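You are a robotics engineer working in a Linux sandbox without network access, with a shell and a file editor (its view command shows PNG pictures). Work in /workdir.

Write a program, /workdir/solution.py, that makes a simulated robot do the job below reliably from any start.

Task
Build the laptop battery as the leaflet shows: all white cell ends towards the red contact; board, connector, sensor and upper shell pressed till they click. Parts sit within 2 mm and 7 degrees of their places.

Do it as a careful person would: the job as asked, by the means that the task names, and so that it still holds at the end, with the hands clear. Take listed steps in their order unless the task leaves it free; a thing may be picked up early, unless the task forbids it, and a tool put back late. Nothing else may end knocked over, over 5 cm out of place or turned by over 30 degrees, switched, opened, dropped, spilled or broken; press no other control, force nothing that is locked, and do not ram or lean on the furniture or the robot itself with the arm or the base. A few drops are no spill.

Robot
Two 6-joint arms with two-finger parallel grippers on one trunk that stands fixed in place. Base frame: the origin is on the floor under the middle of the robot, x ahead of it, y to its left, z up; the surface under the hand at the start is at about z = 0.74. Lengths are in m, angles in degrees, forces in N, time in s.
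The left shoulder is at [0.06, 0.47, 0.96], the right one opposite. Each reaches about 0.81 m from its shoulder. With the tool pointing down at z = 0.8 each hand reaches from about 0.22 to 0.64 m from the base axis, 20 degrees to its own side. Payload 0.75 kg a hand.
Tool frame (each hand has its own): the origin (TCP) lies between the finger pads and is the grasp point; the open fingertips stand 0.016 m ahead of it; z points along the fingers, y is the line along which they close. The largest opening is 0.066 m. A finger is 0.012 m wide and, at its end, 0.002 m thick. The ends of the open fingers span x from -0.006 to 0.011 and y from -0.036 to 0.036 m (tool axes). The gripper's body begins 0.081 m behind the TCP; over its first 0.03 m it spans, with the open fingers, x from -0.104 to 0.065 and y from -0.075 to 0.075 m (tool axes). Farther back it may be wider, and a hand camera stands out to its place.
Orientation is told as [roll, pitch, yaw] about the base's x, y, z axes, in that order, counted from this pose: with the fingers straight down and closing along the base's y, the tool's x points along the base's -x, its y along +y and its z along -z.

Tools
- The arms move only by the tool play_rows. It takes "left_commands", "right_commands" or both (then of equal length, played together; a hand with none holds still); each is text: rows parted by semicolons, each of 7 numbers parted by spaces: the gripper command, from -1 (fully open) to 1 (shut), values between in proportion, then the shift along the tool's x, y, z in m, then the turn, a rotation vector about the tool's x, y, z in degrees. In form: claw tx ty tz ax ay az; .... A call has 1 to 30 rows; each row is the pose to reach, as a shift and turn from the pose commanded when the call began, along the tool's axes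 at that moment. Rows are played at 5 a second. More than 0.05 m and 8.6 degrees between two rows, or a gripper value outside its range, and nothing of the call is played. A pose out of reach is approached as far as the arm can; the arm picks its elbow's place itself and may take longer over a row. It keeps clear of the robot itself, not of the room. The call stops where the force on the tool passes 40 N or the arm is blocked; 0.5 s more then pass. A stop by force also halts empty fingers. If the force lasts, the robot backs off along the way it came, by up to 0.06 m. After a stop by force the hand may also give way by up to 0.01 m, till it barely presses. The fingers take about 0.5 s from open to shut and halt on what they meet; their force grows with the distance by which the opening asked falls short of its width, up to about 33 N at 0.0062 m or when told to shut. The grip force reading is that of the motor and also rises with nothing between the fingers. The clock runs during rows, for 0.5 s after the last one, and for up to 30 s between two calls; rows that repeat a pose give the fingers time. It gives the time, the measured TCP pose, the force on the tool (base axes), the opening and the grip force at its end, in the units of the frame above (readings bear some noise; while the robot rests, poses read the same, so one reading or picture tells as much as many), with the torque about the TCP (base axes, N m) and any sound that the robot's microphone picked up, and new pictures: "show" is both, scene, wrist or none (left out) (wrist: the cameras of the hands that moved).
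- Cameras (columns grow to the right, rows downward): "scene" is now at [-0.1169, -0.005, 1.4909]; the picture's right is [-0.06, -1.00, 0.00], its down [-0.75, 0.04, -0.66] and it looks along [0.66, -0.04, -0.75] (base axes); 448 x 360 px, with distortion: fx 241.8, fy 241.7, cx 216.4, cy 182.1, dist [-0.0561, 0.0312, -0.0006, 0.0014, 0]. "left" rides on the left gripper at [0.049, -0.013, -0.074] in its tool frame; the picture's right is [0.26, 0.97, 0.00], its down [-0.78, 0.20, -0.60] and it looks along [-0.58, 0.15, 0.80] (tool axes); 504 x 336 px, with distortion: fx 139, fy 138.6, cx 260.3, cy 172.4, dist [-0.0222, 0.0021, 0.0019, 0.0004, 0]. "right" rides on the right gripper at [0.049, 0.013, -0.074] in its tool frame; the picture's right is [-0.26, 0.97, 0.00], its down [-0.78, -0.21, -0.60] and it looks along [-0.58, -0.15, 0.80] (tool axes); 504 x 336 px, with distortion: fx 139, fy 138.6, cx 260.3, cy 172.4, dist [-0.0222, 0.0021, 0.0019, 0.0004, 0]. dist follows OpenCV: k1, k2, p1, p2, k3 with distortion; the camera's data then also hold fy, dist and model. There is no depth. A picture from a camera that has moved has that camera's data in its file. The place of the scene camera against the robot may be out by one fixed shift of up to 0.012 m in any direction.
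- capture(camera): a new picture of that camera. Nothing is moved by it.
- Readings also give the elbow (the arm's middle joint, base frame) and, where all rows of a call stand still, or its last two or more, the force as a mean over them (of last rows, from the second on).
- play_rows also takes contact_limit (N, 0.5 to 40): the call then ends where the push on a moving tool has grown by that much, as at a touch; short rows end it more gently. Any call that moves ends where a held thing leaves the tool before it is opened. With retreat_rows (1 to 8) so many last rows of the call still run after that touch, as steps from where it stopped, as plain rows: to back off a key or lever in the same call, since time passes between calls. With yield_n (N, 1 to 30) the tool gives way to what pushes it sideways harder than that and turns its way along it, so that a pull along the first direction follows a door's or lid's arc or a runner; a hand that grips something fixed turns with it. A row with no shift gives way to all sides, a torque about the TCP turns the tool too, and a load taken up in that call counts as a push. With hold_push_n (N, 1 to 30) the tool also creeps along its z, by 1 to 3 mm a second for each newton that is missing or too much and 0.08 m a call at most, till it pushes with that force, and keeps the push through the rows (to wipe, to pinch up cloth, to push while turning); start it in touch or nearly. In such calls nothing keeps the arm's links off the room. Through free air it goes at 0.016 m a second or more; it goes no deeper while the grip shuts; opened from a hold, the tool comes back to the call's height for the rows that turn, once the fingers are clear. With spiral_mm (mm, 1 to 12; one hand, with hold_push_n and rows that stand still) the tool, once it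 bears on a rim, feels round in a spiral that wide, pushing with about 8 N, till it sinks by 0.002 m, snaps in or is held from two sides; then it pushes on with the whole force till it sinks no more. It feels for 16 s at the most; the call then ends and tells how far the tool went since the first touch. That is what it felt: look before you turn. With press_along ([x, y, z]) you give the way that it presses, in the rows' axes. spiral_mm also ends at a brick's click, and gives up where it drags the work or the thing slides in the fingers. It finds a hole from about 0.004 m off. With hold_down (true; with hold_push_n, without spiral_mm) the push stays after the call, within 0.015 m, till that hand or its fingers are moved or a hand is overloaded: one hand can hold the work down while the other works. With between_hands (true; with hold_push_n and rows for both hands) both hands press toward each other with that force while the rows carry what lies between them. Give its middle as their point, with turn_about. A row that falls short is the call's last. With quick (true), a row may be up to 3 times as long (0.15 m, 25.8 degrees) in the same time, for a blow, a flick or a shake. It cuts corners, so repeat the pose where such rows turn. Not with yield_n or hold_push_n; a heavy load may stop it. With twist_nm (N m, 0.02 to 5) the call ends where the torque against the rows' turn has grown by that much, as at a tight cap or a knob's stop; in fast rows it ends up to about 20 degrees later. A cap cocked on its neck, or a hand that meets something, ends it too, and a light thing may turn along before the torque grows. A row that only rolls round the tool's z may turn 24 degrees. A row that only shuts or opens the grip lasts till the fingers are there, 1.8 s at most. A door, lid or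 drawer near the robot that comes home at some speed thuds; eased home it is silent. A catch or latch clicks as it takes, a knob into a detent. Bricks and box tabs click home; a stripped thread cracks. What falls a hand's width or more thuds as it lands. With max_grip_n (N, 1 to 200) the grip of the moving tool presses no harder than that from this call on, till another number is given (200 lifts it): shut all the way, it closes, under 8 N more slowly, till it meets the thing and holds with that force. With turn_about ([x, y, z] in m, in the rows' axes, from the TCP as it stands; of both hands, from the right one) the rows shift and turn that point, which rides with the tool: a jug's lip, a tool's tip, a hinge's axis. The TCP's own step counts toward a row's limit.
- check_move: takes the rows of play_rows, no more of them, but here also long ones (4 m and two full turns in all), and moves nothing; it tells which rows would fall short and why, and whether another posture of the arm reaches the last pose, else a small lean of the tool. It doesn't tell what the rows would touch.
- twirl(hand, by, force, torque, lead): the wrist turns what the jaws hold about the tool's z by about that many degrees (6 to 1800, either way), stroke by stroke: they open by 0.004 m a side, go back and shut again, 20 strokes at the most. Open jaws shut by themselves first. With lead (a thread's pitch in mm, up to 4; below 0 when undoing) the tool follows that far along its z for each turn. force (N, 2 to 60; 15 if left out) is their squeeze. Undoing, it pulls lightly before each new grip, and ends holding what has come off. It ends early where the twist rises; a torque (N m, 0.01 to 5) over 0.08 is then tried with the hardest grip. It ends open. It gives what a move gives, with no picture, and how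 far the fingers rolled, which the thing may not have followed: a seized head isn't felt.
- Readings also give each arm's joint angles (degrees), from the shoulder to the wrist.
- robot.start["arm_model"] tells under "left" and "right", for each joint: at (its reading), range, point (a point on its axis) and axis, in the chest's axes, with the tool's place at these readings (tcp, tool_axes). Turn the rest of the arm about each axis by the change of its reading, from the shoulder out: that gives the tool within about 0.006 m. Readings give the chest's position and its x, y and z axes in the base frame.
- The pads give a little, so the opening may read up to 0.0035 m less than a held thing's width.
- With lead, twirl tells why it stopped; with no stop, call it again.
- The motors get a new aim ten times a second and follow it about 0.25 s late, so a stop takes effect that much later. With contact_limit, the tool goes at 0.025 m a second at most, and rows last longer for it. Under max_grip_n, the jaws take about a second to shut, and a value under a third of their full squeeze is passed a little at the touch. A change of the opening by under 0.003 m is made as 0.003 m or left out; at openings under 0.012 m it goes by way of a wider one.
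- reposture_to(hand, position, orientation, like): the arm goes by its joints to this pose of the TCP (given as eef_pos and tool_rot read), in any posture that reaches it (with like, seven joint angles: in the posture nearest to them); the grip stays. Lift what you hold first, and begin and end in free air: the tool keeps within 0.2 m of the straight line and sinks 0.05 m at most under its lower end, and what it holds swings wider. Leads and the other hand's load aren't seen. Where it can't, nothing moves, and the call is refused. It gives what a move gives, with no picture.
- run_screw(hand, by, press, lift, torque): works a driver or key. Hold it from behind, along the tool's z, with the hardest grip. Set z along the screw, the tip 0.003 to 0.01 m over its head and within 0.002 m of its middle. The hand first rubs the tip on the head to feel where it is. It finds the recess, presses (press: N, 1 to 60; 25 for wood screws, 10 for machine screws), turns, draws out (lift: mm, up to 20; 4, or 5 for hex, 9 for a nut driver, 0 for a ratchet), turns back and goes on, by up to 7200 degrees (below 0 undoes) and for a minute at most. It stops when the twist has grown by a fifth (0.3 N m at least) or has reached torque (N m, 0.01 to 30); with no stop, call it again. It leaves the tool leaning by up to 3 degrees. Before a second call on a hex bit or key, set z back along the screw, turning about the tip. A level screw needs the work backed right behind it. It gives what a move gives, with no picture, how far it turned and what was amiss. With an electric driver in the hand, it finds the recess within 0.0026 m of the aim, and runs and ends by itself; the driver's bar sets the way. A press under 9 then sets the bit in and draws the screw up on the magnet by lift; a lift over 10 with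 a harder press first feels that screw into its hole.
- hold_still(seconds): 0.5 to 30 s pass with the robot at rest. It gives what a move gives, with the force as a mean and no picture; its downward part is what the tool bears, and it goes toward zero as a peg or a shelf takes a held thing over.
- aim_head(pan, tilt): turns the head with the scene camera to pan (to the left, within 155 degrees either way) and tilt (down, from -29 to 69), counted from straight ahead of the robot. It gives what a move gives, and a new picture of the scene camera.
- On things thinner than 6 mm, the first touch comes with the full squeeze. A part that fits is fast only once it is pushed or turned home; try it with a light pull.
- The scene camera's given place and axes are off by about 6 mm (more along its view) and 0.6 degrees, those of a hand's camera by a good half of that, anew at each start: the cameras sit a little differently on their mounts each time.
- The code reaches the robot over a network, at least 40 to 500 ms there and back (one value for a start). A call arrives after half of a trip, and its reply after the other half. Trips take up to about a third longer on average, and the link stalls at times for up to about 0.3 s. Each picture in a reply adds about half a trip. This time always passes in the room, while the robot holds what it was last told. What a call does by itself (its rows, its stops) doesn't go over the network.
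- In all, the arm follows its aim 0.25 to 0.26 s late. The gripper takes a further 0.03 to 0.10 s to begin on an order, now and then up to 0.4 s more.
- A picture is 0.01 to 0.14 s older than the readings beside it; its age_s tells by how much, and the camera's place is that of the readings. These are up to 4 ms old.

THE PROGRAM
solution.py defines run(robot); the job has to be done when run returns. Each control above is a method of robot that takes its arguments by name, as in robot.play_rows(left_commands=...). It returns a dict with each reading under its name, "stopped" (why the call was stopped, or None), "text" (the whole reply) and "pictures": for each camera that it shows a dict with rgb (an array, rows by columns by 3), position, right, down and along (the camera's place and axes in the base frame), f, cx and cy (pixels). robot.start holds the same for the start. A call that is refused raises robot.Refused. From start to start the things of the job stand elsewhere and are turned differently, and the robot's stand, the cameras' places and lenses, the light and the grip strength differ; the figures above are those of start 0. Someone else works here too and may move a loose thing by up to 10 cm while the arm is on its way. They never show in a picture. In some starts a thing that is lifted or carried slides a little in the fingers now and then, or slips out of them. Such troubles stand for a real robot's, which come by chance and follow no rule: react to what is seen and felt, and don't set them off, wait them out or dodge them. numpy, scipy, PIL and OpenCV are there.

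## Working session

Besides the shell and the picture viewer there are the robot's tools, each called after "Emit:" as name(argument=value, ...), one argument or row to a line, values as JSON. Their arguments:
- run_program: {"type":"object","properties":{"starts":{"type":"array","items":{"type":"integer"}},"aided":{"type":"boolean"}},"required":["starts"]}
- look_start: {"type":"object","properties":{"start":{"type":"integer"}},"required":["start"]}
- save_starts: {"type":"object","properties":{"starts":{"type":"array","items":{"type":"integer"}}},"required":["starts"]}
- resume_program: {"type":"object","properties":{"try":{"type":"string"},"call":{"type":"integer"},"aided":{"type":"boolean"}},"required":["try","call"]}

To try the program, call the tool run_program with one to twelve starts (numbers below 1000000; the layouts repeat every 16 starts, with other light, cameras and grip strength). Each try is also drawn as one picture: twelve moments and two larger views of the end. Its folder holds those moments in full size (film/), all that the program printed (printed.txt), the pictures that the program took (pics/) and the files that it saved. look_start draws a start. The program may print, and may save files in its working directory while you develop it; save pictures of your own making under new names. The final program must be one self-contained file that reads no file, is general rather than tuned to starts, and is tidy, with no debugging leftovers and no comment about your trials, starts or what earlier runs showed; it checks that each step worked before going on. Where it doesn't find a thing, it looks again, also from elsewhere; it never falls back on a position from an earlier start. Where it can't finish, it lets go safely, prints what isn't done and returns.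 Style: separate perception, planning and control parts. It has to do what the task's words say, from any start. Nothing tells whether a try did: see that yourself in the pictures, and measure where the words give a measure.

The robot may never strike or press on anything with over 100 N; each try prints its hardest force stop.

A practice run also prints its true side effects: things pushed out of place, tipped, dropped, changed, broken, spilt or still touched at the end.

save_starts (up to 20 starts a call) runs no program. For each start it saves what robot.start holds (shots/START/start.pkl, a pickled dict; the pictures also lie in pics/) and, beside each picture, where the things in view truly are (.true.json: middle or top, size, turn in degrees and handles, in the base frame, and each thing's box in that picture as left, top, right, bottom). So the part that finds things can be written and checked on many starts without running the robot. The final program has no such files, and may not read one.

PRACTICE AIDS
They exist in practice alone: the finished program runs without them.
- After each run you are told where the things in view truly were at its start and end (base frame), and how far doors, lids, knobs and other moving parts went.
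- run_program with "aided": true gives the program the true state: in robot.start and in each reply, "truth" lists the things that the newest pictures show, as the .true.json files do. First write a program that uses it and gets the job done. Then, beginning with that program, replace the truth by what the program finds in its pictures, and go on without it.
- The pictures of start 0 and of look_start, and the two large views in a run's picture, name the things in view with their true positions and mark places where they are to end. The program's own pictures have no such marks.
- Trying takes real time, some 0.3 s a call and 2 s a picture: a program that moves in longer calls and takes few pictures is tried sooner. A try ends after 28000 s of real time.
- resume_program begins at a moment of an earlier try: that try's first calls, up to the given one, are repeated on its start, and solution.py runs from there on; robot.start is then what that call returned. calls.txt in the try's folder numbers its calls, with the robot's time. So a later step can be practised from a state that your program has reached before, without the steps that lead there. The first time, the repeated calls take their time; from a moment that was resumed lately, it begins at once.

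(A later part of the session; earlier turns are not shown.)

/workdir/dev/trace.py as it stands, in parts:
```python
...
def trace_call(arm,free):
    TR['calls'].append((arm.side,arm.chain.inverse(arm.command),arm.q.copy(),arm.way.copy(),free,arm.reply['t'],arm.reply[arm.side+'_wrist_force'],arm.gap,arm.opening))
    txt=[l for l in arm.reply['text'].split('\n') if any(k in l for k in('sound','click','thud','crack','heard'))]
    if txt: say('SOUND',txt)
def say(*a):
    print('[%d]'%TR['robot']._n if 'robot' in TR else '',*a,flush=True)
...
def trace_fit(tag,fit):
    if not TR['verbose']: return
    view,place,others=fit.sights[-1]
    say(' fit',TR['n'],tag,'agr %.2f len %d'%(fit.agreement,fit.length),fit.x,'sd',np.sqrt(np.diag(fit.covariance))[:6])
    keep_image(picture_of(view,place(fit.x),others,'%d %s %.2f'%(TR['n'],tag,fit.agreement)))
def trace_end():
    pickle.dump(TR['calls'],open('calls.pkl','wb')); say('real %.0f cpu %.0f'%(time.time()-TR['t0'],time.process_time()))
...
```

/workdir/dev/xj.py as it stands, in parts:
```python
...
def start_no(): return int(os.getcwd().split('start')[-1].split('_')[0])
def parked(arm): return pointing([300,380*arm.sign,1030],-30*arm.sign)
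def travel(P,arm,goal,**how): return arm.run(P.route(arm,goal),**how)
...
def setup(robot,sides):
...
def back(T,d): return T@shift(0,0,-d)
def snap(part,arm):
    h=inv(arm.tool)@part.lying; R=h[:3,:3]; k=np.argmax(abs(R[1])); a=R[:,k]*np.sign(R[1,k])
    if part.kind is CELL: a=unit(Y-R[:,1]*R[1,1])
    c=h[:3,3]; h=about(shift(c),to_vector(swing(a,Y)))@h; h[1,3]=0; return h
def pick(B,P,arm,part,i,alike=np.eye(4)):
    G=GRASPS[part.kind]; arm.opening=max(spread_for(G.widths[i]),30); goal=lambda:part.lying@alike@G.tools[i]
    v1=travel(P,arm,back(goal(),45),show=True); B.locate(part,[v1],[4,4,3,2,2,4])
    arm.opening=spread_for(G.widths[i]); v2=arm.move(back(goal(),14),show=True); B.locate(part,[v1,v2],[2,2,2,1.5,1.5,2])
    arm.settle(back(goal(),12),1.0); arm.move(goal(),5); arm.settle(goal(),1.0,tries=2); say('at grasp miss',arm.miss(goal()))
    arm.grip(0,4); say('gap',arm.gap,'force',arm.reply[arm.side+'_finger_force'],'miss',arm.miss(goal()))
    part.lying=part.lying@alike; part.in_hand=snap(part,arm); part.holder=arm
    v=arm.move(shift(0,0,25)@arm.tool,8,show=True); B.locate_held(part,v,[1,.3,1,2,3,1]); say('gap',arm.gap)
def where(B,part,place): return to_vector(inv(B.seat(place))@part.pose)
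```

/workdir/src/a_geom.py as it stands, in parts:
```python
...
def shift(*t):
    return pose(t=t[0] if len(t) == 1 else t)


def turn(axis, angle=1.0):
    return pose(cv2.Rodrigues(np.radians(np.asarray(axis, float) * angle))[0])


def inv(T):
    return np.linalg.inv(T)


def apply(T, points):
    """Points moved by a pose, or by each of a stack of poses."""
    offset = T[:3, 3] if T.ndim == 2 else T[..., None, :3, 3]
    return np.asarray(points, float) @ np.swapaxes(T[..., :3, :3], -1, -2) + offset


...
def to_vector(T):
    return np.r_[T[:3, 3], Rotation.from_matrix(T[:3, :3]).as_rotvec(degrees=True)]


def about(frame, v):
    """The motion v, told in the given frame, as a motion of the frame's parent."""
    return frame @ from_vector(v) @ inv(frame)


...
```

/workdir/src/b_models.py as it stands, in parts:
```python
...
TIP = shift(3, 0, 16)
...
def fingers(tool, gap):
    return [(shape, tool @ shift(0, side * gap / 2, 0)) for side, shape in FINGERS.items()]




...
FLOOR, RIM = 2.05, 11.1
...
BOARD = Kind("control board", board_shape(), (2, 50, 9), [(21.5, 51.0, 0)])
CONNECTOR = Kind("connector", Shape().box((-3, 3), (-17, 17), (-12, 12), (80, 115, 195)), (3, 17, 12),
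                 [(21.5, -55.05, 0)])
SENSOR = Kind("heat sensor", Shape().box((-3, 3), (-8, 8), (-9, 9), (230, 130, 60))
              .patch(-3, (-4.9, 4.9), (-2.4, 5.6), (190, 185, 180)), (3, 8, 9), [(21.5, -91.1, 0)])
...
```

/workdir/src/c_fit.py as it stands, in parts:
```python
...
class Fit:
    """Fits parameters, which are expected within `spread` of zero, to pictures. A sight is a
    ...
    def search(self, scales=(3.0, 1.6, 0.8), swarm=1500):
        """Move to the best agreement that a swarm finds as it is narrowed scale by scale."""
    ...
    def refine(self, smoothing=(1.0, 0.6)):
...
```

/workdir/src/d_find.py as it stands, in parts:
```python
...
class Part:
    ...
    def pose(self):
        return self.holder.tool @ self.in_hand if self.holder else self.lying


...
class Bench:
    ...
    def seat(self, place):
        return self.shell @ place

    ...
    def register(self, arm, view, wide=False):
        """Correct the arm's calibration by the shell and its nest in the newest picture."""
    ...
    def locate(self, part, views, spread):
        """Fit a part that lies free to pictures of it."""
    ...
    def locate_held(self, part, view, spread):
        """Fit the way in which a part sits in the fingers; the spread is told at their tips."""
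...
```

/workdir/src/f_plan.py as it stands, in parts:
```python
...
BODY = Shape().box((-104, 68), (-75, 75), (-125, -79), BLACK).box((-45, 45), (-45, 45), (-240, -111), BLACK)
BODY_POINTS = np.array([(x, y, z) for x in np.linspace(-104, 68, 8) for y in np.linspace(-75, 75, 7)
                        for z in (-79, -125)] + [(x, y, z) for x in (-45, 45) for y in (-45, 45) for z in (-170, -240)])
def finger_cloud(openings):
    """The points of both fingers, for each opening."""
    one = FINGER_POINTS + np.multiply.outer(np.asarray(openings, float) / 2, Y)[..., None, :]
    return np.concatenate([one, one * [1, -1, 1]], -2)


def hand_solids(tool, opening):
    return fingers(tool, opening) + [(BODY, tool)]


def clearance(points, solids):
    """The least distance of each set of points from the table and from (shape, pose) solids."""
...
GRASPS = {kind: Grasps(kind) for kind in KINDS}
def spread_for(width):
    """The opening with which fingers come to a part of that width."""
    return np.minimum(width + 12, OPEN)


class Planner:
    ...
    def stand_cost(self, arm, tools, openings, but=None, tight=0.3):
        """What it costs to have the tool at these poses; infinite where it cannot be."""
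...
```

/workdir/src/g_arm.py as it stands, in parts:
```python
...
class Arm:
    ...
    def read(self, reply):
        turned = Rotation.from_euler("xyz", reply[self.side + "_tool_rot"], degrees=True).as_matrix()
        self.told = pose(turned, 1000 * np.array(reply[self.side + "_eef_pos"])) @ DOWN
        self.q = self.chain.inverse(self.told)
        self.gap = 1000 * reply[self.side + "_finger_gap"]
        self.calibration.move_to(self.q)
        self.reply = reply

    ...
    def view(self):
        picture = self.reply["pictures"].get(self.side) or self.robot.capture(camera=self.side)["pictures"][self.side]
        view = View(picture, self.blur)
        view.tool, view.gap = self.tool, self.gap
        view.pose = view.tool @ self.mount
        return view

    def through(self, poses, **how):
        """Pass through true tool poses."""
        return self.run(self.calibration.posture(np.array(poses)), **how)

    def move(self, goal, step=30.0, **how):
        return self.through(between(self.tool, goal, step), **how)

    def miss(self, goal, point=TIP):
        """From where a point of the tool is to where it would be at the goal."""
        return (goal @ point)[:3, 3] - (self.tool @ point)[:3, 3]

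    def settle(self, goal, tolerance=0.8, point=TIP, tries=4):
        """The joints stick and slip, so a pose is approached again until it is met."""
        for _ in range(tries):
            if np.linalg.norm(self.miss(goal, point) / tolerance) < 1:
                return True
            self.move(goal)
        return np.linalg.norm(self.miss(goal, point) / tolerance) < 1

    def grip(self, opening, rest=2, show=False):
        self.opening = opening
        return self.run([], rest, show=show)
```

```bash
cd /workdir && cat >> src/f_plan.py <<'E'

    @staticmethod
    def hands_apart(giving, width, taking, other_width):
        """How much room two hands leave each other on one part, while either is open."""
        room = np.inf
        for hands in (((giving, width), (taking, spread_for(other_width))),
                      ((giving, spread_for(width)), (taking, other_width))):
            for (tool, opening), other in itertools.permutations(hands):
                for shape, T in hand_solids(*other):
                    local, big = inv(T) @ tool, shape is BODY
                    room = min(room, shape.clearance(apply(local, finger_cloud(opening))).min() - 6 * big,
                               shape.clearance(apply(local, BODY_POINTS)).min() - 6 - 6 * big)
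        return room

    def meeting(self, giver, giving, taking):
        """A pose in the air for a part, at which both hands can hold it; or None."""
        chance, taker = np.random.default_rng(0), self.other(giver)
        poses = np.tile(np.eye(4), (6000, 1, 1))
        poses[:, :3, :3] = Rotation.random(len(poses), chance).as_matrix()
        poses[:, :3, 3] = chance.uniform((330, -50, 890), (430, 50, 980), (len(poses), 3))
        cost = np.zeros(len(poses))
        for arm, grasp in (giver, giving), (taker, taking):
            tools = poses @ grasp
            margin = np.minimum(arm.calibration.margin(tools), arm.calibration.margin(tools @ shift(0, 0, -50)))
            able = (margin > 6) & (tools[:, 2, 2] < -0.2) & (tools[:, 1, 2] * arm.sign < -0.3)
            cost += np.where(able, 10 / np.abs(margin) + (1 + tools[:, 2, 2]) ** 2 + abs(tools[:, 0, 2] - 0.2), np.inf)
        return poses[cost.argmin()] if np.isfinite(cost.min()) else None
E
python3 - <<'E'
s=open('/workdir/src/d_find.py').read()
s+='''
    def locate_offered(self, part, taker, views, spread):
        """Where the taking arm sees a part that the other hand holds, told in its own calibration."""
        giver, start = part.holder, part.lying
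        centre = shift(start[:3, 3])

        def place(x):
            T = about(centre, x[:6]) @ start
            return [(part.kind.shape, T)] + fingers(T @ inv(about(TIP, x[6:]) @ part.in_hand), giver.gap + 1)

        fit = Fit([(view, place, fingers(view.tool, view.gap)) for view in views],
                  np.r_[spread, 0.7, 0.3, 0.7, 2, 2, 1]).search().refine()
        trace_fit("offered " + part.kind.name, fit)  #dev
        part.lying = place(fit.x)[0][1]
        return fit
'''
open('/workdir/src/d_find.py','w').write(s)
s=open('/workdir/dev/trace.py').read()
s=s.replace("arm.reply[arm.side+'_wrist_force'],arm.gap","np.r_[arm.reply[arm.side+'_wrist_force'],arm.reply[arm.side+'_wrist_torque']],arm.gap")
s=s.replace("'agr %.2f len %d'%(fit.agreement,fit.length),fit.x,'sd',np.sqrt(np.diag(fit.covariance))[:6])","'agr %.2f len %d'%(fit.agreement,fit.length),fit.x)")
open('/workdir/dev/trace.py','w').write(s)
E
cat >> dev/xj.py <<'E'
def place_costs(B,P,arm,part,place,tools,rise=2.5):
    return np.array([P.stand_cost(arm,shift(0,0,rise)@B.seat(place)@a@tools,13,part) for a in part.kind.alike])
def plan_handover(B,P,giver,part,place):
    G=GRASPS[part.kind]; taker=P.other(giver)
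    c1=P.stand_cost(giver,part.lying@G.tools,spread_for(G.widths),part)+G.costs
    c2=place_costs(B,P,taker,part,place,G.tools).min(0)+G.costs+np.where(G.widths>7,np.inf,0)
    tot=c1[:,None]+c2; best=None
    for n,k in enumerate(np.argsort(tot,None)[:150]):
        i,j=np.unravel_index(k,tot.shape)
        if not np.isfinite(tot[i,j]) or (best and tot[i,j]>best[0]): break
        room=P.hands_apart(G.tools[i],G.widths[i],G.tools[j],G.widths[j])
        if room>1 and (not best or tot[i,j]+3/room<best[0]) and P.meeting(giver,G.tools[i],G.tools[j]) is not None: best=(tot[i,j]+3/room,i,j,room)
    say('handover plan',best,c1.min(),c2.min()); return best[1:3]
def hand_over(B,P,part,j):
    giver=part.holder; taker=P.other(giver); G=GRASPS[part.kind]; M=P.meeting(giver,inv(part.in_hand),G.tools[j]); say('meeting',to_vector(M))
    v=travel(P,giver,M@inv(part.in_hand),show=True); B.locate_held(part,v,[1,.3,1,2,3,1])
    part.lying=part.pose; goal=lambda:part.lying@G.tools[j]; taker.opening=30
    travel(P,taker,back(goal(),70)); v1=taker.move(back(goal(),35),show=True); B.locate_offered(part,taker,[v1],[4,4,4,2,2,2])
    taker.opening=spread_for(G.widths[j]); v2=taker.move(back(goal(),12),show=True); B.locate_offered(part,taker,[v1,v2],[2,2,2,1.5,1.5,1.5])
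    taker.settle(back(goal(),10),1.0); taker.move(goal(),5); taker.settle(goal(),1.0,tries=3); say('take miss',taker.miss(goal()))
    taker.grip(0,4); say('gap',taker.gap,'miss',taker.miss(goal()))
    part.in_hand=snap(part,taker); part.holder=taker
    giver.grip(giver.gap+14); giver.move(back(giver.tool,50),15); travel(P,giver,parked(giver))
    B.locate_held(part,taker.grip(0,0,show=True),[1,.3,1,2,3,1]); say('gap',taker.gap)
def insert(B,P,part,place,e,rise,n=1):
    arm=part.holder; half=part.kind.half; S=B.seat(place); toe=shift(0,e*half[1],-half[2]); tilt=min(np.degrees(rise/2/half[1]),12); h=2*half[1]*np.radians(tilt)
    def at(t,along,across,depth): return S@shift(across,-e*along,RIM-FLOOR-depth)@toe@turn(X,-e*t)@inv(toe)@inv(part.in_hand)
    def pos():
        v=to_vector(inv(S@toe)@part.pose@toe); return np.array([-e*v[3],-e*v[1],v[0],RIM-FLOOR-v[2],v[4],v[5]])
    def rep(s): say('   %-8s'%s,pos(),arm.reply[arm.side+'_wrist_force'],'gap %.1f'%arm.gap)
    def see(v): B.register(arm,v); B.locate_held(part,v,[.7,.2,.7,1.5,2,.7])
    see(travel(P,arm,at(tilt,2.5,0,-18),show=True))
    for k in range(n):
        see(arm.move(at(tilt,2.5,0,-4),5,show=True)); arm.settle(at(tilt,2.5,0,-3),[.8,.8,1.5],part.in_hand@toe,3); rep('hover')
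        arm.move(at(tilt,2.5,0,h+1),2,free=False); rep('down')
        c=0
        for amp in (1.5,2.5,3.5):
            p=pos()
            if p[3]>h-1: break
            c-=.7*p[2]; d=p[3]+4
            arm.through([at(tilt,2.5,c+amp*w,d) for w in(.5,1,.5,0,-.5,-1,-.5,0)],free=False); rep('sweep')
        d=pos()[3]+3
        arm.through([at(tilt,a,0,d) for a in(1.5,.5,-.5,-1.5,-2.5)],free=False); rep('slide')
        arm.through([at(tilt*t,-2.5*t-.5*(1-t),0,d*t+7*(1-t)) for t in(.75,.5,.25,0)],free=False); rep('level')
        see(arm.grip(0,0,show=True)); rep('seen')
        if k<n-1: arm.move(at(0,0,0,-5),3,free=False)
    return at,rep
def let_go(B,part):
    arm=part.holder; arm.grip(13); part.lying=part.pose; part.holder=None
    v=arm.move(back(arm.tool,22),6,show=True); B.register(arm,v); B.locate(part,[v],[1,1,2,2,2,2])
def press(B,P,arm,part,place):
    say('before press',where(B,part,place)); arm.grip(0,3); top=lambda z:shift(0,0,z)@pose(arm.tool[:3,:3],apply(part.lying,[0,0,part.kind.half[2]]))@inv(TIP)
    T=top(0); arm.move(shift(0,0,6)@T); arm.settle(shift(0,0,5)@T,[.7,.7,1.5],tries=4)
    for z in range(0,20,2):
        arm.move(shift(0,0,-z)@T,free=False); say('   press',z,apply(inv(B.shell),(arm.tool@TIP)[:3,3]),arm.reply[arm.side+'_wrist_force'])
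        if arm.reply[arm.side+'_wrist_force'][2]>28: break
    arm.opening=30; v=arm.move(shift(0,0,25)@T,8,show=True); B.register(arm,v); part.lying=B.seat(place); B.locate(part,[v],[1,1,2,2,2,2]); say('after press',where(B,part,place))
E
cat > dev/e5.py <<'E'
def run(robot):
    try: main(robot)
    finally: trace_end()
def main(robot):
    B,P,arms=setup(robot,['left','right']); L,R=arms
    jobs={1:[(SENSOR,L),(CONNECTOR,R),(BOARD,R)],6:[(BOARD,R),(SENSOR,R)],4:[(BOARD,R),(SENSOR,R)],8:[(BOARD,R)]}[start_no()%16]
    for kind,giver in jobs:
        part=[p for p in B.parts if p.kind is kind][0]; place=kind.places[0]
        try:
            i,j=plan_handover(B,P,giver,part,place)
        except TypeError: say('no plan',kind.name); continue
        pick(B,P,giver,part,i); hand_over(B,P,part,j); arm=part.holder
        at,rep=insert(B,P,part,place,-arm.sign,4,3)
        for d in (8,10): arm.move(at(0,0,0,d),free=False); rep('push')
        let_go(B,part); press(B,P,arm,part,place); travel(P,arm,parked(arm))
E
dev/build dev/xj.py dev/e5.py
```

```text
(no output)
```

Emit:
run_program(
  starts=[1,6,4],
)

```text
start 1: the program ran to its end; ended at 483 s after 257 calls; force stops 0; side effects: pack shell tipped; pack shell is still touched; pack board does not stay where it was left; picture: runs/011_start1/film.png
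truly, at the start (base frame, m): minus contact middle [0.383, -0.114, 0.755], turned -97.0 degrees; bridge contact middle [0.378, -0.162, 0.755], turned -97.0 degrees; bridge contact middle [0.449, -0.122, 0.755], turned -97.0 degrees; plus contact middle [0.443, -0.169, 0.755], turned -97.0 degrees; battery cell middle [0.362, 0.009, 0.749], turned -24.0 degrees; battery cell middle [0.348, 0.262, 0.755], turned -88.0 degrees; battery cell middle [0.652, 0.174, 0.749], turned -104.0 degrees; battery cell middle [0.342, 0.123, 0.749], turned 15.0 degrees; battery cell middle [0.28, 0.186, 0.749], turned -87.0 degrees; battery cell middle [0.3, 0.281, 0.749], turned 85.0 degrees; control board middle [0.592, -0.121, 0.749], turned -30.0 degrees; connector middle [0.3, -0.188, 0.743], turned -46.0 degrees; heat sensor middle [0.283, 0.004, 0.743], turned -120.0 degrees; upper battery shell middle [0.563, 0.052, 0.747], turned -93.0 degrees; contact rest middle [0.472, -0.148, 0.745], turned -97.0 degrees; red lead middle [0.352, -0.285, 0.742]
truly, at the end (base frame, m): bridge contact middle [0.449, -0.122, 0.755], turned -97.0 degrees; plus contact middle [0.443, -0.169, 0.755], turned -97.0 degrees; battery cell middle [0.362, 0.009, 0.749], turned -24.0 degrees; battery cell middle [0.348, 0.262, 0.755], turned -88.0 degrees; battery cell middle [0.652, 0.174, 0.749], turned -104.0 degrees; battery cell middle [0.342, 0.123, 0.749], turned 15.0 degrees; battery cell middle [0.28, 0.186, 0.749], turned -87.0 degrees; battery cell middle [0.3, 0.281, 0.749], turned 85.0 degrees; control board middle [0.305, 0.391, 1.011], turned 148.0 degrees; connector middle [0.427, 0.017, 0.743], turned 97.0 degrees; heat sensor middle [0.417, 0.318, 1.004], turned 148.0 degrees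; upper battery shell middle [0.563, 0.052, 0.747], turned -93.0 degrees; lower battery shell middle [0.346, 0.361, 1.002], turned -32.0 degrees; yellow lead middle [0.352, -0.405, 0.742]; red lead middle [0.352, -0.285, 0.742]; white tray middle [0.418, 0.45, 0.757], turned -90.0 degrees
87  0.03 -0.26] [3.1, -1.8, 4.1] gap 4.2
[225]    slide    [ 2.18 -2.02  0.28  8.47 -0.05  0.03] [-13.4, 10.7, 2.3] gap 4.2
[226]    level    [ 0.09 -1.12 -0.96  5.62  0.04 -0.26] [15.7, -13.3, -4.2] gap 4.2
[227]  fit 77 shell left agr 0.12 len 2967 [ 0.85 -0.07 -0.11  1.   -0.46 -1.04  0.32 -0.17 -0.01]
[227]  fit 78 held control board agr 0.28 len 466 [-0.04  0.02  0.19  0.75 -1.89  0.15]
[227]    seen     [-1.82 -1.03 -0.53  3.72  0.74 -0.12] [14.7, -11.2, -4.9] gap 4.2
[229]  fit 79 shell left agr 0.18 len 2598 [ 0.96  0.36 -1.69  1.04 -0.01 -0.08  0.42  0.05 -0.02]
[229]  fit 80 held control board agr 0.21 len 405 [ 0.28  0.21 -0.17 -1.61 -1.28  0.15]
[232]    hover    [ 2.2   1.14  0.97 -6.   -0.02  0.19] [7.0, -5.9, -5.6] gap 4.2
[233]    down     [ 2.51  2.58 -1.69  6.04  0.16 -0.15] [0.5, -0.7, 4.3] gap 4.2
[234]    slide    [ 2.32  0.5   0.79  8.86 -0.04 -0.05] [-13.6, 12.9, 3.9] gap 4.2
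[235]    level    [ 0.07 -0.91 -0.68  5.85 -0.32  0.11] [16.8, -13.1, -4.9] gap 4.2
[236]  fit 81 shell left agr 0.14 len 3135 [ 0.34  0.05 -1.86  0.97  0.34 -0.29  0.17 -0.06  0.01]
[236]  fit 82 held control board agr 0.38 len 433 [-0.11  0.    0.16 -1.19 -1.06 -0.02]
[236]    seen     [-0.95 -1.11 -0.43  4.93 -1.53  0.35] [15.2, -11.6, -5.9] gap 4.2
[237]    push     [-0.24 -0.67 -0.99  6.54 -0.29  0.05] [-13.4, 10.9, 3.9] gap 4.2
[238]    push     [-0.06 -0.81 -0.69  6.84  0.02 -0.19] [-14.4, 11.8, 6.7] gap 4.2
[240]  fit 83 shell left agr 0.14 len 3290 [ 0.61  1.29 -3.32  1.96  0.73 -0.88  0.12  0.15 -0.  ]
[240]  fit 84 locate control board agr 0.19 len 516 [-4.55  0.21  0.81 -0.24 -3.01  0.13]
[240] before press [-3.66 -1.03  2.19 -0.49 -3.3   0.05]
[247]    press 0 [17.31 50.58 24.02] [-12.3, 10.9, 6.6]
[248]    press 2 [20.41 50.46 24.49] [-9.3, 8.8, 8.8]
[249]    press 4 [22.86 50.57 24.21] [0.0, 1.9, 11.5]
[250]    press 6 [22.87 50.57 24.3 ] [-1.1, 2.5, 11.8]
[251]    press 8 [23.07 50.57 24.2 ] [-8.8, 8.5, 14.4]
[252]    press 10 [25.82 50.47 24.01] [-2.4, 4.6, 15.5]
[253]    press 12 [22.71 51.45 15.  ] [-0.5, 3.1, 10.0]
[254]    press 14 [22.71 51.45 15.  ] [-5.3, 6.6, 11.6]
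[255]    press 16 [22.81 51.45 14.99] [-6.6, 8.2, 14.4]
[256]    press 18 [22.91 51.45 14.99] [-8.2, 9.3, 16.7]
[257]  fit 85 shell left agr 0.15 len 3283 [ 0.45  1.64 -0.92  0.13 -0.23 -5.3  -0.13 -0.08 -0.01]
[257]  fit 86 locate control board agr 0.13 len 677 [ 3.81 -0.9   0.49  0.51  1.09 -2.06]
[257] after press [ 3.81 -0.9   0.49  0.51  1.09 -2.06]
[258] real 715 cpu 42

start 6: the program ran to its end; ended at 381 s after 186 calls; force stops 0; side effects: none; picture: runs/011_start6/film.png
truly, at the start (base frame, m): minus contact middle [0.352, -0.071, 0.755], turned -92.0 degrees; bridge contact middle [0.35, -0.119, 0.755], turned -92.0 degrees; bridge contact middle [0.417, -0.073, 0.755], turned -92.0 degrees; plus contact middle [0.416, -0.121, 0.755], turned -92.0 degrees; battery cell middle [0.312, 0.343, 0.749], turned 102.0 degrees; battery cell middle [0.483, 0.254, 0.749], turned -6.0 degrees; battery cell middle [0.433, 0.329, 0.755], turned 92.0 degrees; battery cell middle [0.623, 0.329, 0.749], turned -92.0 degrees; battery cell middle [0.304, 0.116, 0.749], turned -51.0 degrees; battery cell middle [0.379, 0.125, 0.749], turned 114.0 degrees; control board middle [0.334, 0.032, 0.743], turned -33.0 degrees; connector middle [0.571, 0.247, 0.743], turned -17.0 degrees; heat sensor middle [0.502, -0.187, 0.743], turned 65.0 degrees; upper battery shell middle [0.549, 0.103, 0.747], turned -88.0 degrees; cell rest middle [0.453, 0.33, 0.745], turned -88.0 degrees; lower battery shell middle [0.448, 0.11, 0.746], turned -90.0 degrees
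truly, at the end (base frame, m): minus contact middle [0.352, -0.071, 0.755], turned -92.0 degrees; bridge contact middle [0.35, -0.119, 0.755], turned -92.0 degrees; bridge contact middle [0.417, -0.073, 0.755], turned -92.0 degrees; plus contact middle [0.416, -0.121, 0.755], turned -92.0 degrees; battery cell middle [0.312, 0.343, 0.749], turned 102.0 degrees; battery cell middle [0.483, 0.254, 0.749], turned -6.0 degrees; battery cell middle [0.433, 0.329, 0.755], turned 92.0 degrees; battery cell middle [0.623, 0.329, 0.749], turned -92.0 degrees; battery cell middle [0.304, 0.116, 0.749], turned -51.0 degrees; battery cell middle [0.379, 0.125, 0.749], turned 114.0 degrees; control board middle [0.509, 0.166, 0.753], turned 91.0 degrees; connector middle [0.571, 0.247, 0.743], turned -17.0 degrees; heat sensor middle [0.475, 0.015, 0.756], turned 91.0 degrees; upper battery shell middle [0.555, 0.101, 0.747], turned -91.0 degrees; yellow lead middle [0.352, -0.355, 0.742]; blue lead middle [0.352, -0.475, 0.742]
08  0.06 -0.02]
[151]  fit 53 held heat sensor agr 0.30 len 74 [ 0.12  0.04 -0.03  0.39 -0.31 -0.11]
[151]    seen     [ 0.33 -0.6   0.71  2.81 -0.65  0.11] [19.5, -19.7, 0.2] gap 5.2
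[153]  fit 54 shell left agr 0.12 len 2929 [-0.48 -0.46  1.25 -0.39 -0.    0.75  0.01  0.19 -0.01]
[153]  fit 55 held heat sensor agr 0.38 len 90 [ 0.01 -0.04 -0.   -0.43  0.09  0.  ]
[156]    hover    [ 16.72  33.73 -29.17  -2.3    4.22  -0.35] [-2.8, 3.9, 0.3] gap 5.2
[158]    down     [ 15.82  29.43 -26.39  -8.37   3.61  -0.48] [-11.4, 12.9, 1.1] gap 5.2
[159]    sweep    [ 16.34  41.69 -18.31  -5.17   4.17  -0.47] [-9.7, 9.8, 0.2] gap 5.2
[160]    sweep    [ 16.05  45.43 -11.43  -7.23   3.86  -0.48] [4.3, -5.0, 0.4] gap 5.2
[161]    sweep    [ 16.37  50.01 -10.63  -1.96   4.22  -0.66] [-1.1, 1.3, 0.6] gap 5.2
[162]    slide    [ 16.03  27.79 -30.09  -4.93   3.67  -0.77] [-10.3, 12.1, 0.4] gap 5.2
[163]    level    [-0.36 -0.83  4.79 -4.39 -0.52 -0.01] [17.9, -17.3, 0.5] gap 5.2
[164]  fit 56 shell left agr 0.16 len 1644 [ 0.01  0.26  0.82  0.91 -0.29  0.02 -0.44  0.08 -0.06]
[164]  fit 57 held heat sensor agr 0.24 len 91 [-0.05  0.08 -0.19  0.23  0.39 -0.02]
[164]    seen     [-0.85 -0.95  4.86 -4.65 -0.74  0.05] [17.4, -15.3, 0.2] gap 5.2
[165]    push     [-0.65 -1.29  4.44 -4.59 -0.55 -0.08] [-11.8, 12.7, 10.7] gap 5.2
[166]    push     [-0.65 -1.49  4.54 -4.29 -0.55 -0.08] [-10.8, 11.0, 12.6] gap 5.2
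[168]  fit 58 shell left agr 0.11 len 1977 [ 0.05 -0.59  0.33  0.42 -0.14 -0.24  0.2   0.08  0.04]
[168]  fit 59 locate heat sensor agr 0.16 len 88 [-2.26 -0.09  0.83  0.05  0.12 -0.67]
[168] before press [ 1.98 -1.15 14.36 -0.51 -0.32 -0.77]
[175]    press 0 [ 21.75 -90.41  30.25] [-0.5, 0.9, 2.5]
[176]    press 2 [ 22.76 -91.73  33.86] [12.3, -12.2, -5.4]
[177]    press 4 [ 25.   -94.11  32.76] [-15.1, 15.1, 2.1]
[178]    press 6 [ 23.41 -92.95  28.79] [0.4, 0.6, 2.8]
[179]    press 8 [ 23.84 -93.47  28.61] [-14.7, 14.1, 3.2]
[180]    press 10 [ 21.59 -90.87  20.42] [-8.3, 7.4, 1.7]
[181]    press 12 [ 23.93 -93.34  23.59] [-7.1, 6.4, 1.4]
[182]    press 14 [ 22.51 -91.69  18.85] [-6.1, 6.3, 3.1]
[183]    press 16 [ 24.82 -94.07  20.34] [0.1, -0.8, 2.3]
[184]    press 18 [ 22.69 -91.97  15.63] [3.2, -3.2, 2.8]
[185]  fit 60 shell left agr 0.10 len 2213 [-0.15  0.44  0.63  0.81 -0.38 -0.33 -0.05  0.09 -0.01]
[185]  fit 61 locate heat sensor agr 0.36 len 49 [ 0.09 -2.08 -1.5   1.23  0.04 -0.1 ]
[185] after press [ 0.09 -2.08 -1.5   1.23  0.04 -0.1 ]
[187] real 550 cpu 32

start 4: the program ran to its end; ended at 392 s after 168 calls; force stops 0; side effects: none; picture: runs/011_start4/film.png
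truly, at the start (base frame, m): minus contact middle [0.382, -0.047, 0.755], turned -88.0 degrees; bridge contact middle [0.384, -0.095, 0.755], turned -88.0 degrees; bridge contact middle [0.448, -0.045, 0.755], turned -88.0 degrees; plus contact middle [0.45, -0.093, 0.755], turned -88.0 degrees; battery cell middle [0.61, 0.256, 0.749], turned 149.0 degrees; battery cell middle [0.278, 0.34, 0.749], turned 63.0 degrees; battery cell middle [0.358, 0.288, 0.749], turned -180.0 degrees; battery cell middle [0.595, 0.343, 0.749], turned 56.0 degrees; battery cell middle [0.583, 0.048, 0.749], turned -107.0 degrees; battery cell middle [0.605, 0.174, 0.749], turned 164.0 degrees; control board middle [0.501, -0.174, 0.743], turned 22.0 degrees; connector middle [0.396, 0.191, 0.743], turned -84.0 degrees; heat sensor middle [0.452, -0.016, 0.749], turned 162.0 degrees; upper battery shell middle [0.316, 0.14, 0.747], turned 78.0 degrees; cell rest middle [0.448, 0.37, 0.745], turned -90.0 degrees; lower battery shell middle [0.448, 0.16, 0.746], turned -90.0 degrees
truly, at the end (base frame, m): bridge contact middle [0.448, -0.045, 0.755], turned -88.0 degrees; plus contact middle [0.45, -0.093, 0.755], turned -88.0 degrees; battery cell middle [0.61, 0.256, 0.749], turned 149.0 degrees; battery cell middle [0.278, 0.34, 0.749], turned 63.0 degrees; battery cell middle [0.358, 0.288, 0.749], turned -180.0 degrees; battery cell middle [0.595, 0.343, 0.749], turned 56.0 degrees; battery cell middle [0.583, 0.048, 0.749], turned -107.0 degrees; battery cell middle [0.605, 0.174, 0.749], turned 164.0 degrees; control board middle [0.469, 0.211, 0.751], turned 90.0 degrees; connector middle [0.396, 0.191, 0.743], turned -84.0 degrees; heat sensor middle [0.469, 0.069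, 0.751], turned 90.0 degrees; upper battery shell middle [0.316, 0.14, 0.747], turned 78.0 degrees; blue lead middle [0.352, -0.425, 0.742]; yellow lead middle [0.352, -0.305, 0.742]; cell rest middle [0.448, 0.37, 0.745], turned -90.0 degrees; wide blue plug middle [0.45, -0.4, 0.744], turned -90.0 degrees
]    slide    [12.27 -0.54  0.77  9.77  0.33 -0.17] [-12.7, 14.0, 3.7] gap 5.3
[137]    level    [ 0.37 -1.37  0.88  8.3   0.19 -0.55] [15.1, -14.2, -5.6] gap 5.3
[138]  fit 52 shell left agr 0.47 len 3176 [ 0.47 -0.69  0.02  0.06 -1.03 -0.03 -0.41  0.1  -0.02]
[138]  fit 53 held heat sensor agr 0.35 len 106 [ 0.03  0.04 -0.2  -0.32  0.04  0.08]
[138]    seen     [ 0.12 -1.08  0.5   8.07 -0.21 -0.55] [14.1, -13.1, -5.8] gap 5.3
[140]  fit 54 shell left agr 0.42 len 3057 [-0.47  1.04 -0.59 -0.07 -1.23 -0.39  0.6  -0.26  0.04]
[140]  fit 55 held heat sensor agr 0.38 len 128 [ 0.16 -0.06 -0.11  0.03 -0.14 -0.02]
[143]    hover    [11.75  1.92  0.82 -2.94 -0.12  0.25] [8.1, -7.7, -4.2] gap 5.3
[144]    down     [11.93  2.18 -0.01  4.97  0.13 -0.15] [-7.1, 7.3, 7.0] gap 5.3
[145]    slide    [12.59 -0.36  0.63  8.87  0.21 -0.15] [-16.4, 18.5, 5.4] gap 5.3
[146]    level    [ 0.39 -0.13  0.95  7.9   0.   -0.21] [15.1, -13.9, -5.8] gap 5.3
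[147]  fit 56 shell left agr 0.46 len 3183 [-0.35 -0.75  0.64 -0.03 -0.84  0.04 -0.51 -0.08 -0.01]
[147]  fit 57 held heat sensor agr 0.35 len 108 [ 0.05  0.03 -0.15 -0.32  0.01  0.1 ]
[147]    seen     [ 0.16 -0.49  0.49  7.93 -0.34 -0.26] [14.1, -13.1, -4.9] gap 5.3
[148]    push     [ 0.11 -0.08 -1.34  7.85  0.14 -0.45] [13.6, -14.9, -5.1] gap 5.3
[149]    push     [-0.05 -0.62 -0.28  8.13  0.05  0.27] [-2.6, 3.5, 8.3] gap 5.3
[151]  fit 58 shell left agr 0.40 len 3178 [-0.23  2.74  0.16 -0.86 -0.6  -0.05  0.85 -0.13 -0.01]
[151]  fit 59 locate heat sensor agr 0.39 len 103 [ 0.99  0.36  1.   -0.41  0.04 -0.16]
[151] before press [-0.03 -1.68 -0.89 -0.64 -0.03 -0.04]
[158]    press 0 [ 22.49 -92.7   21.61] [3.9, -3.5, 7.3]
[159]    press 2 [ 22.83 -93.    21.41] [1.1, 0.1, 8.1]
[160]    press 4 [ 23.28 -93.11  21.21] [-5.3, 3.6, 11.8]
[161]    press 6 [ 24.03 -93.74  20.82] [-4.6, 6.3, 14.0]
[162]    press 8 [ 24.45 -93.92  20.71] [-4.9, 4.5, 16.3]
[163]    press 10 [ 24.97 -93.84  20.72] [-5.1, 5.0, 18.4]
[164]    press 12 [ 25.08 -93.87  20.63] [-7.3, 7.7, 20.4]
[165]    press 14 [ 25.18 -93.97  20.53] [-3.3, 4.3, 22.9]
[166]    press 16 [ 25.18 -93.97  20.43] [-5.8, 7.2, 24.5]
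[167]    press 18 [ 25.3  -94.09  20.34] [-8.9, 8.7, 27.0]
[168] SOUND ['heard: snap']
[168]  fit 60 shell left agr 0.38 len 3056 [-0.5   0.01 -0.73 -0.28 -0.15  0.16  0.07 -0.14 -0.02]
[168]  fit 61 locate heat sensor agr 0.34 len 100 [-0.17  0.18  0.6  -0.31 -0.32 -0.56]
[168] after press [-0.17  0.18  0.6  -0.31 -0.32 -0.56]
[169] real 547 cpu 33
```

```bash
cd /workdir; ls; wc -l src/* dev/*.py; cat src/a_geom.py
```

```text
__pycache__
dev
pics
runs
shots
solution.py
src
start0
v
   170 src/a_geom.py
   123 src/b_models.py
   288 src/c_fit.py
   111 src/d_find.py
   134 src/e_kin.py
   154 src/f_plan.py
   104 src/g_arm.py
    19 dev/arm1.py
    16 dev/arm2.py
    23 dev/arm3.py
    42 dev/ba0.py
    54 dev/base.py
    51 dev/e1.py
    38 dev/e2.py
    17 dev/e3.py
    26 dev/e4.py
    15 dev/e5.py
    43 dev/ex.py
    38 dev/fing0.py
    44 dev/fing1.py
     9 dev/fits.py
    25 dev/kin0.py
    17 dev/lib.py
    22 dev/mont.py
    64 dev/parts1.py
    25 dev/shell3.py
    22 dev/shell4.py
    59 dev/shellfit.py
    47 dev/shellfit2.py
    14 dev/t.py
    38 dev/trace.py
   104 dev/xj.py
  1956 total
import functools
import itertools

import cv2
import numpy as np
from scipy import sparse
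from scipy.sparse.linalg import splu
from scipy.spatial import ConvexHull
from scipy.spatial.transform import Rotation

# ======================================================================================
# Geometry. Lengths are in mm, angles in degrees, poses are 4 x 4 matrices.
# ======================================================================================

X, Y, Z = np.eye(3)
TABLE_Z = 740.0


def unit(v):
    return np.asarray(v, float) / np.linalg.norm(v)


def pose(R=np.eye(3), t=(0, 0, 0)):
    T = np.eye(4)
    T[:3, :3], T[:3, 3] = R, t
    return T


def shift(*t):
    return pose(t=t[0] if len(t) == 1 else t)


def turn(axis, angle=1.0):
    return pose(cv2.Rodrigues(np.radians(np.asarray(axis, float) * angle))[0])


def inv(T):
    return np.linalg.inv(T)


def apply(T, points):
    """Points moved by a pose, or by each of a stack of poses."""
    offset = T[:3, 3] if T.ndim == 2 else T[..., None, :3, 3]
    return np.asarray(points, float) @ np.swapaxes(T[..., :3, :3], -1, -2) + offset


def from_vector(v):
    """The pose for a shift and a rotation vector."""
    return shift(v[:3]) @ turn(v[3:])


def to_vector(T):
    return np.r_[T[:3, 3], Rotation.from_matrix(T[:3, :3]).as_rotvec(degrees=True)]


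def about(frame, v):
    """The motion v, told in the given frame, as a motion of the frame's parent."""
    return frame @ from_vector(v) @ inv(frame)


def distance(A, B):
    """How far two poses lie apart, in mm and degrees."""
    v = to_vector(inv(A) @ B)
    return np.linalg.norm(v[:3]), np.linalg.norm(v[3:])


def between(A, B, step=30.0, angle=6.0):
    """Poses along the straight way from A to B, without A."""
    v = to_vector(inv(A) @ B)
    count = int(max(np.linalg.norm(v[:3]) / step, np.linalg.norm(v[3:]) / angle)) + 1
    return [A @ from_vector(v * k / count) for k in range(1, count + 1)]


def swing(a, b):
    """The least turn that takes direction a to direction b."""
    axis = np.cross(a, b)
    return turn(axis / (np.linalg.norm(axis) + 1e-12), np.degrees(np.arctan2(np.linalg.norm(axis), a @ b)))


def heading(v):
    return np.degrees(np.arctan2(v[1], v[0]))


def wrap(angle):
    return (angle + 180.0) % 360.0 - 180.0


class Shape:
    """Coloured convex solids and the edges that they show in a picture."""

    CORNERS = np.array(list(itertools.product((0, 1), repeat=3)))
    BOX_EDGES = np.array([(a, a | b) for a in range(8) for b in (1, 2, 4) if not a & b])

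    def __init__(self):
        self.planes, self.colours, self.corners = [], [], []
        self.edges = np.zeros((0, 2, 3))

    def box(self, x, y, z, colour, edges=True):
        span = np.sort(np.array([x, y, z], float))
        corners = span[np.arange(3), self.CORNERS]
        self.planes.append(np.c_[np.r_[np.eye(3), -np.eye(3)], np.r_[-span[:, 1], span[:, 0]]])
        self.colours.append(colour)
        self.corners.append(corners)
        return self.lines(corners[self.BOX_EDGES]) if edges else self

    def hull(self, points, colour):
        self.planes.append(np.unique(ConvexHull(points).equations.round(4), axis=0))
        self.colours.append(colour)
        self.corners.append(np.array(points, float))
        return self

    def patch(self, x, y, z, colour):
        """A flat mark on a face; the span across the face is a single number."""
        spans = [np.array(s, float) if np.ndim(s) else s + np.array([-0.01, 0.01]) for s in (x, y, z)]
        edges = Shape().box(*spans, colour).edges
        flat = [np.ndim(s) for s in (x, y, z)].index(0)
        return self.box(*spans, colour, False).lines(edges[(edges[:, :, flat] == spans[flat][0]).all(1)])

    def lines(self, edges):
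        self.edges = np.concatenate([self.edges, np.asarray(edges, float)])
        return self

    def radius(self):
        return np.linalg.norm(np.concatenate(self.corners), axis=1).max()

    def outline(self, eye):
        """The edges for an eye at that place."""
        return self.edges

    def clearance(self, points):
        """At least how far points lie outside the solids."""
        return np.min([(points @ planes[:, :3].T + planes[:, 3]).max(-1) for planes in self.planes], 0)

    def cast(self, eye, rays, shrink=0.0):
        """Where each ray first enters a solid (in ray lengths), its colour and its normal."""
        first = np.full(len(rays), np.inf)
        colour, normal = np.zeros((2, len(rays), 3))
        for planes, tone in zip(self.planes, self.colours):
            slope = rays @ planes[:, :3].T
            slope[slope == 0] = 1e-9
            t = -(planes[:, :3] @ eye + planes[:, 3] + shrink) / slope
            entry = np.where(slope < 0, t, -np.inf)
            near = entry.max(1)
            hit = (near < np.where(slope > 0, t, np.inf).min(1)) & (near > 0) & (near < first)
            first[hit], colour[hit] = near[hit], tone
            normal[hit] = planes[entry[hit].argmax(1), :3]
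        return first, colour, normal


class Rod(Shape):
    """A round bar along y, in lengths of different colours."""

    SIDES = 24

    def __init__(self, radius, ends, colours):
        super().__init__()
        angles = np.arange(self.SIDES) * 2 * np.pi / self.SIDES
        ring = 1.005 * radius * np.c_[np.cos(angles), np.zeros(self.SIDES), np.sin(angles)]
        self.rings = [ring + y * Y for y in ends]
        for first, second, colour in zip(self.rings, self.rings[1:], colours):
            self.hull(np.r_[first, second], colour)
        for ring in self.rings:
            self.lines(np.stack([ring, np.roll(ring, 1, 0)], 1))

    def outline(self, eye):
        across = self.rings[0][:, ::2] - eye[::2]
        bearing = (across[:, 0] * eye[2] - across[:, 1] * eye[0]) / np.linalg.norm(across, axis=1)
        return np.r_[self.edges, [(first[k], second[k]) for k in (bearing.argmin(), bearing.argmax())
                                  for first, second in zip(self.rings, self.rings[1:])]]
```

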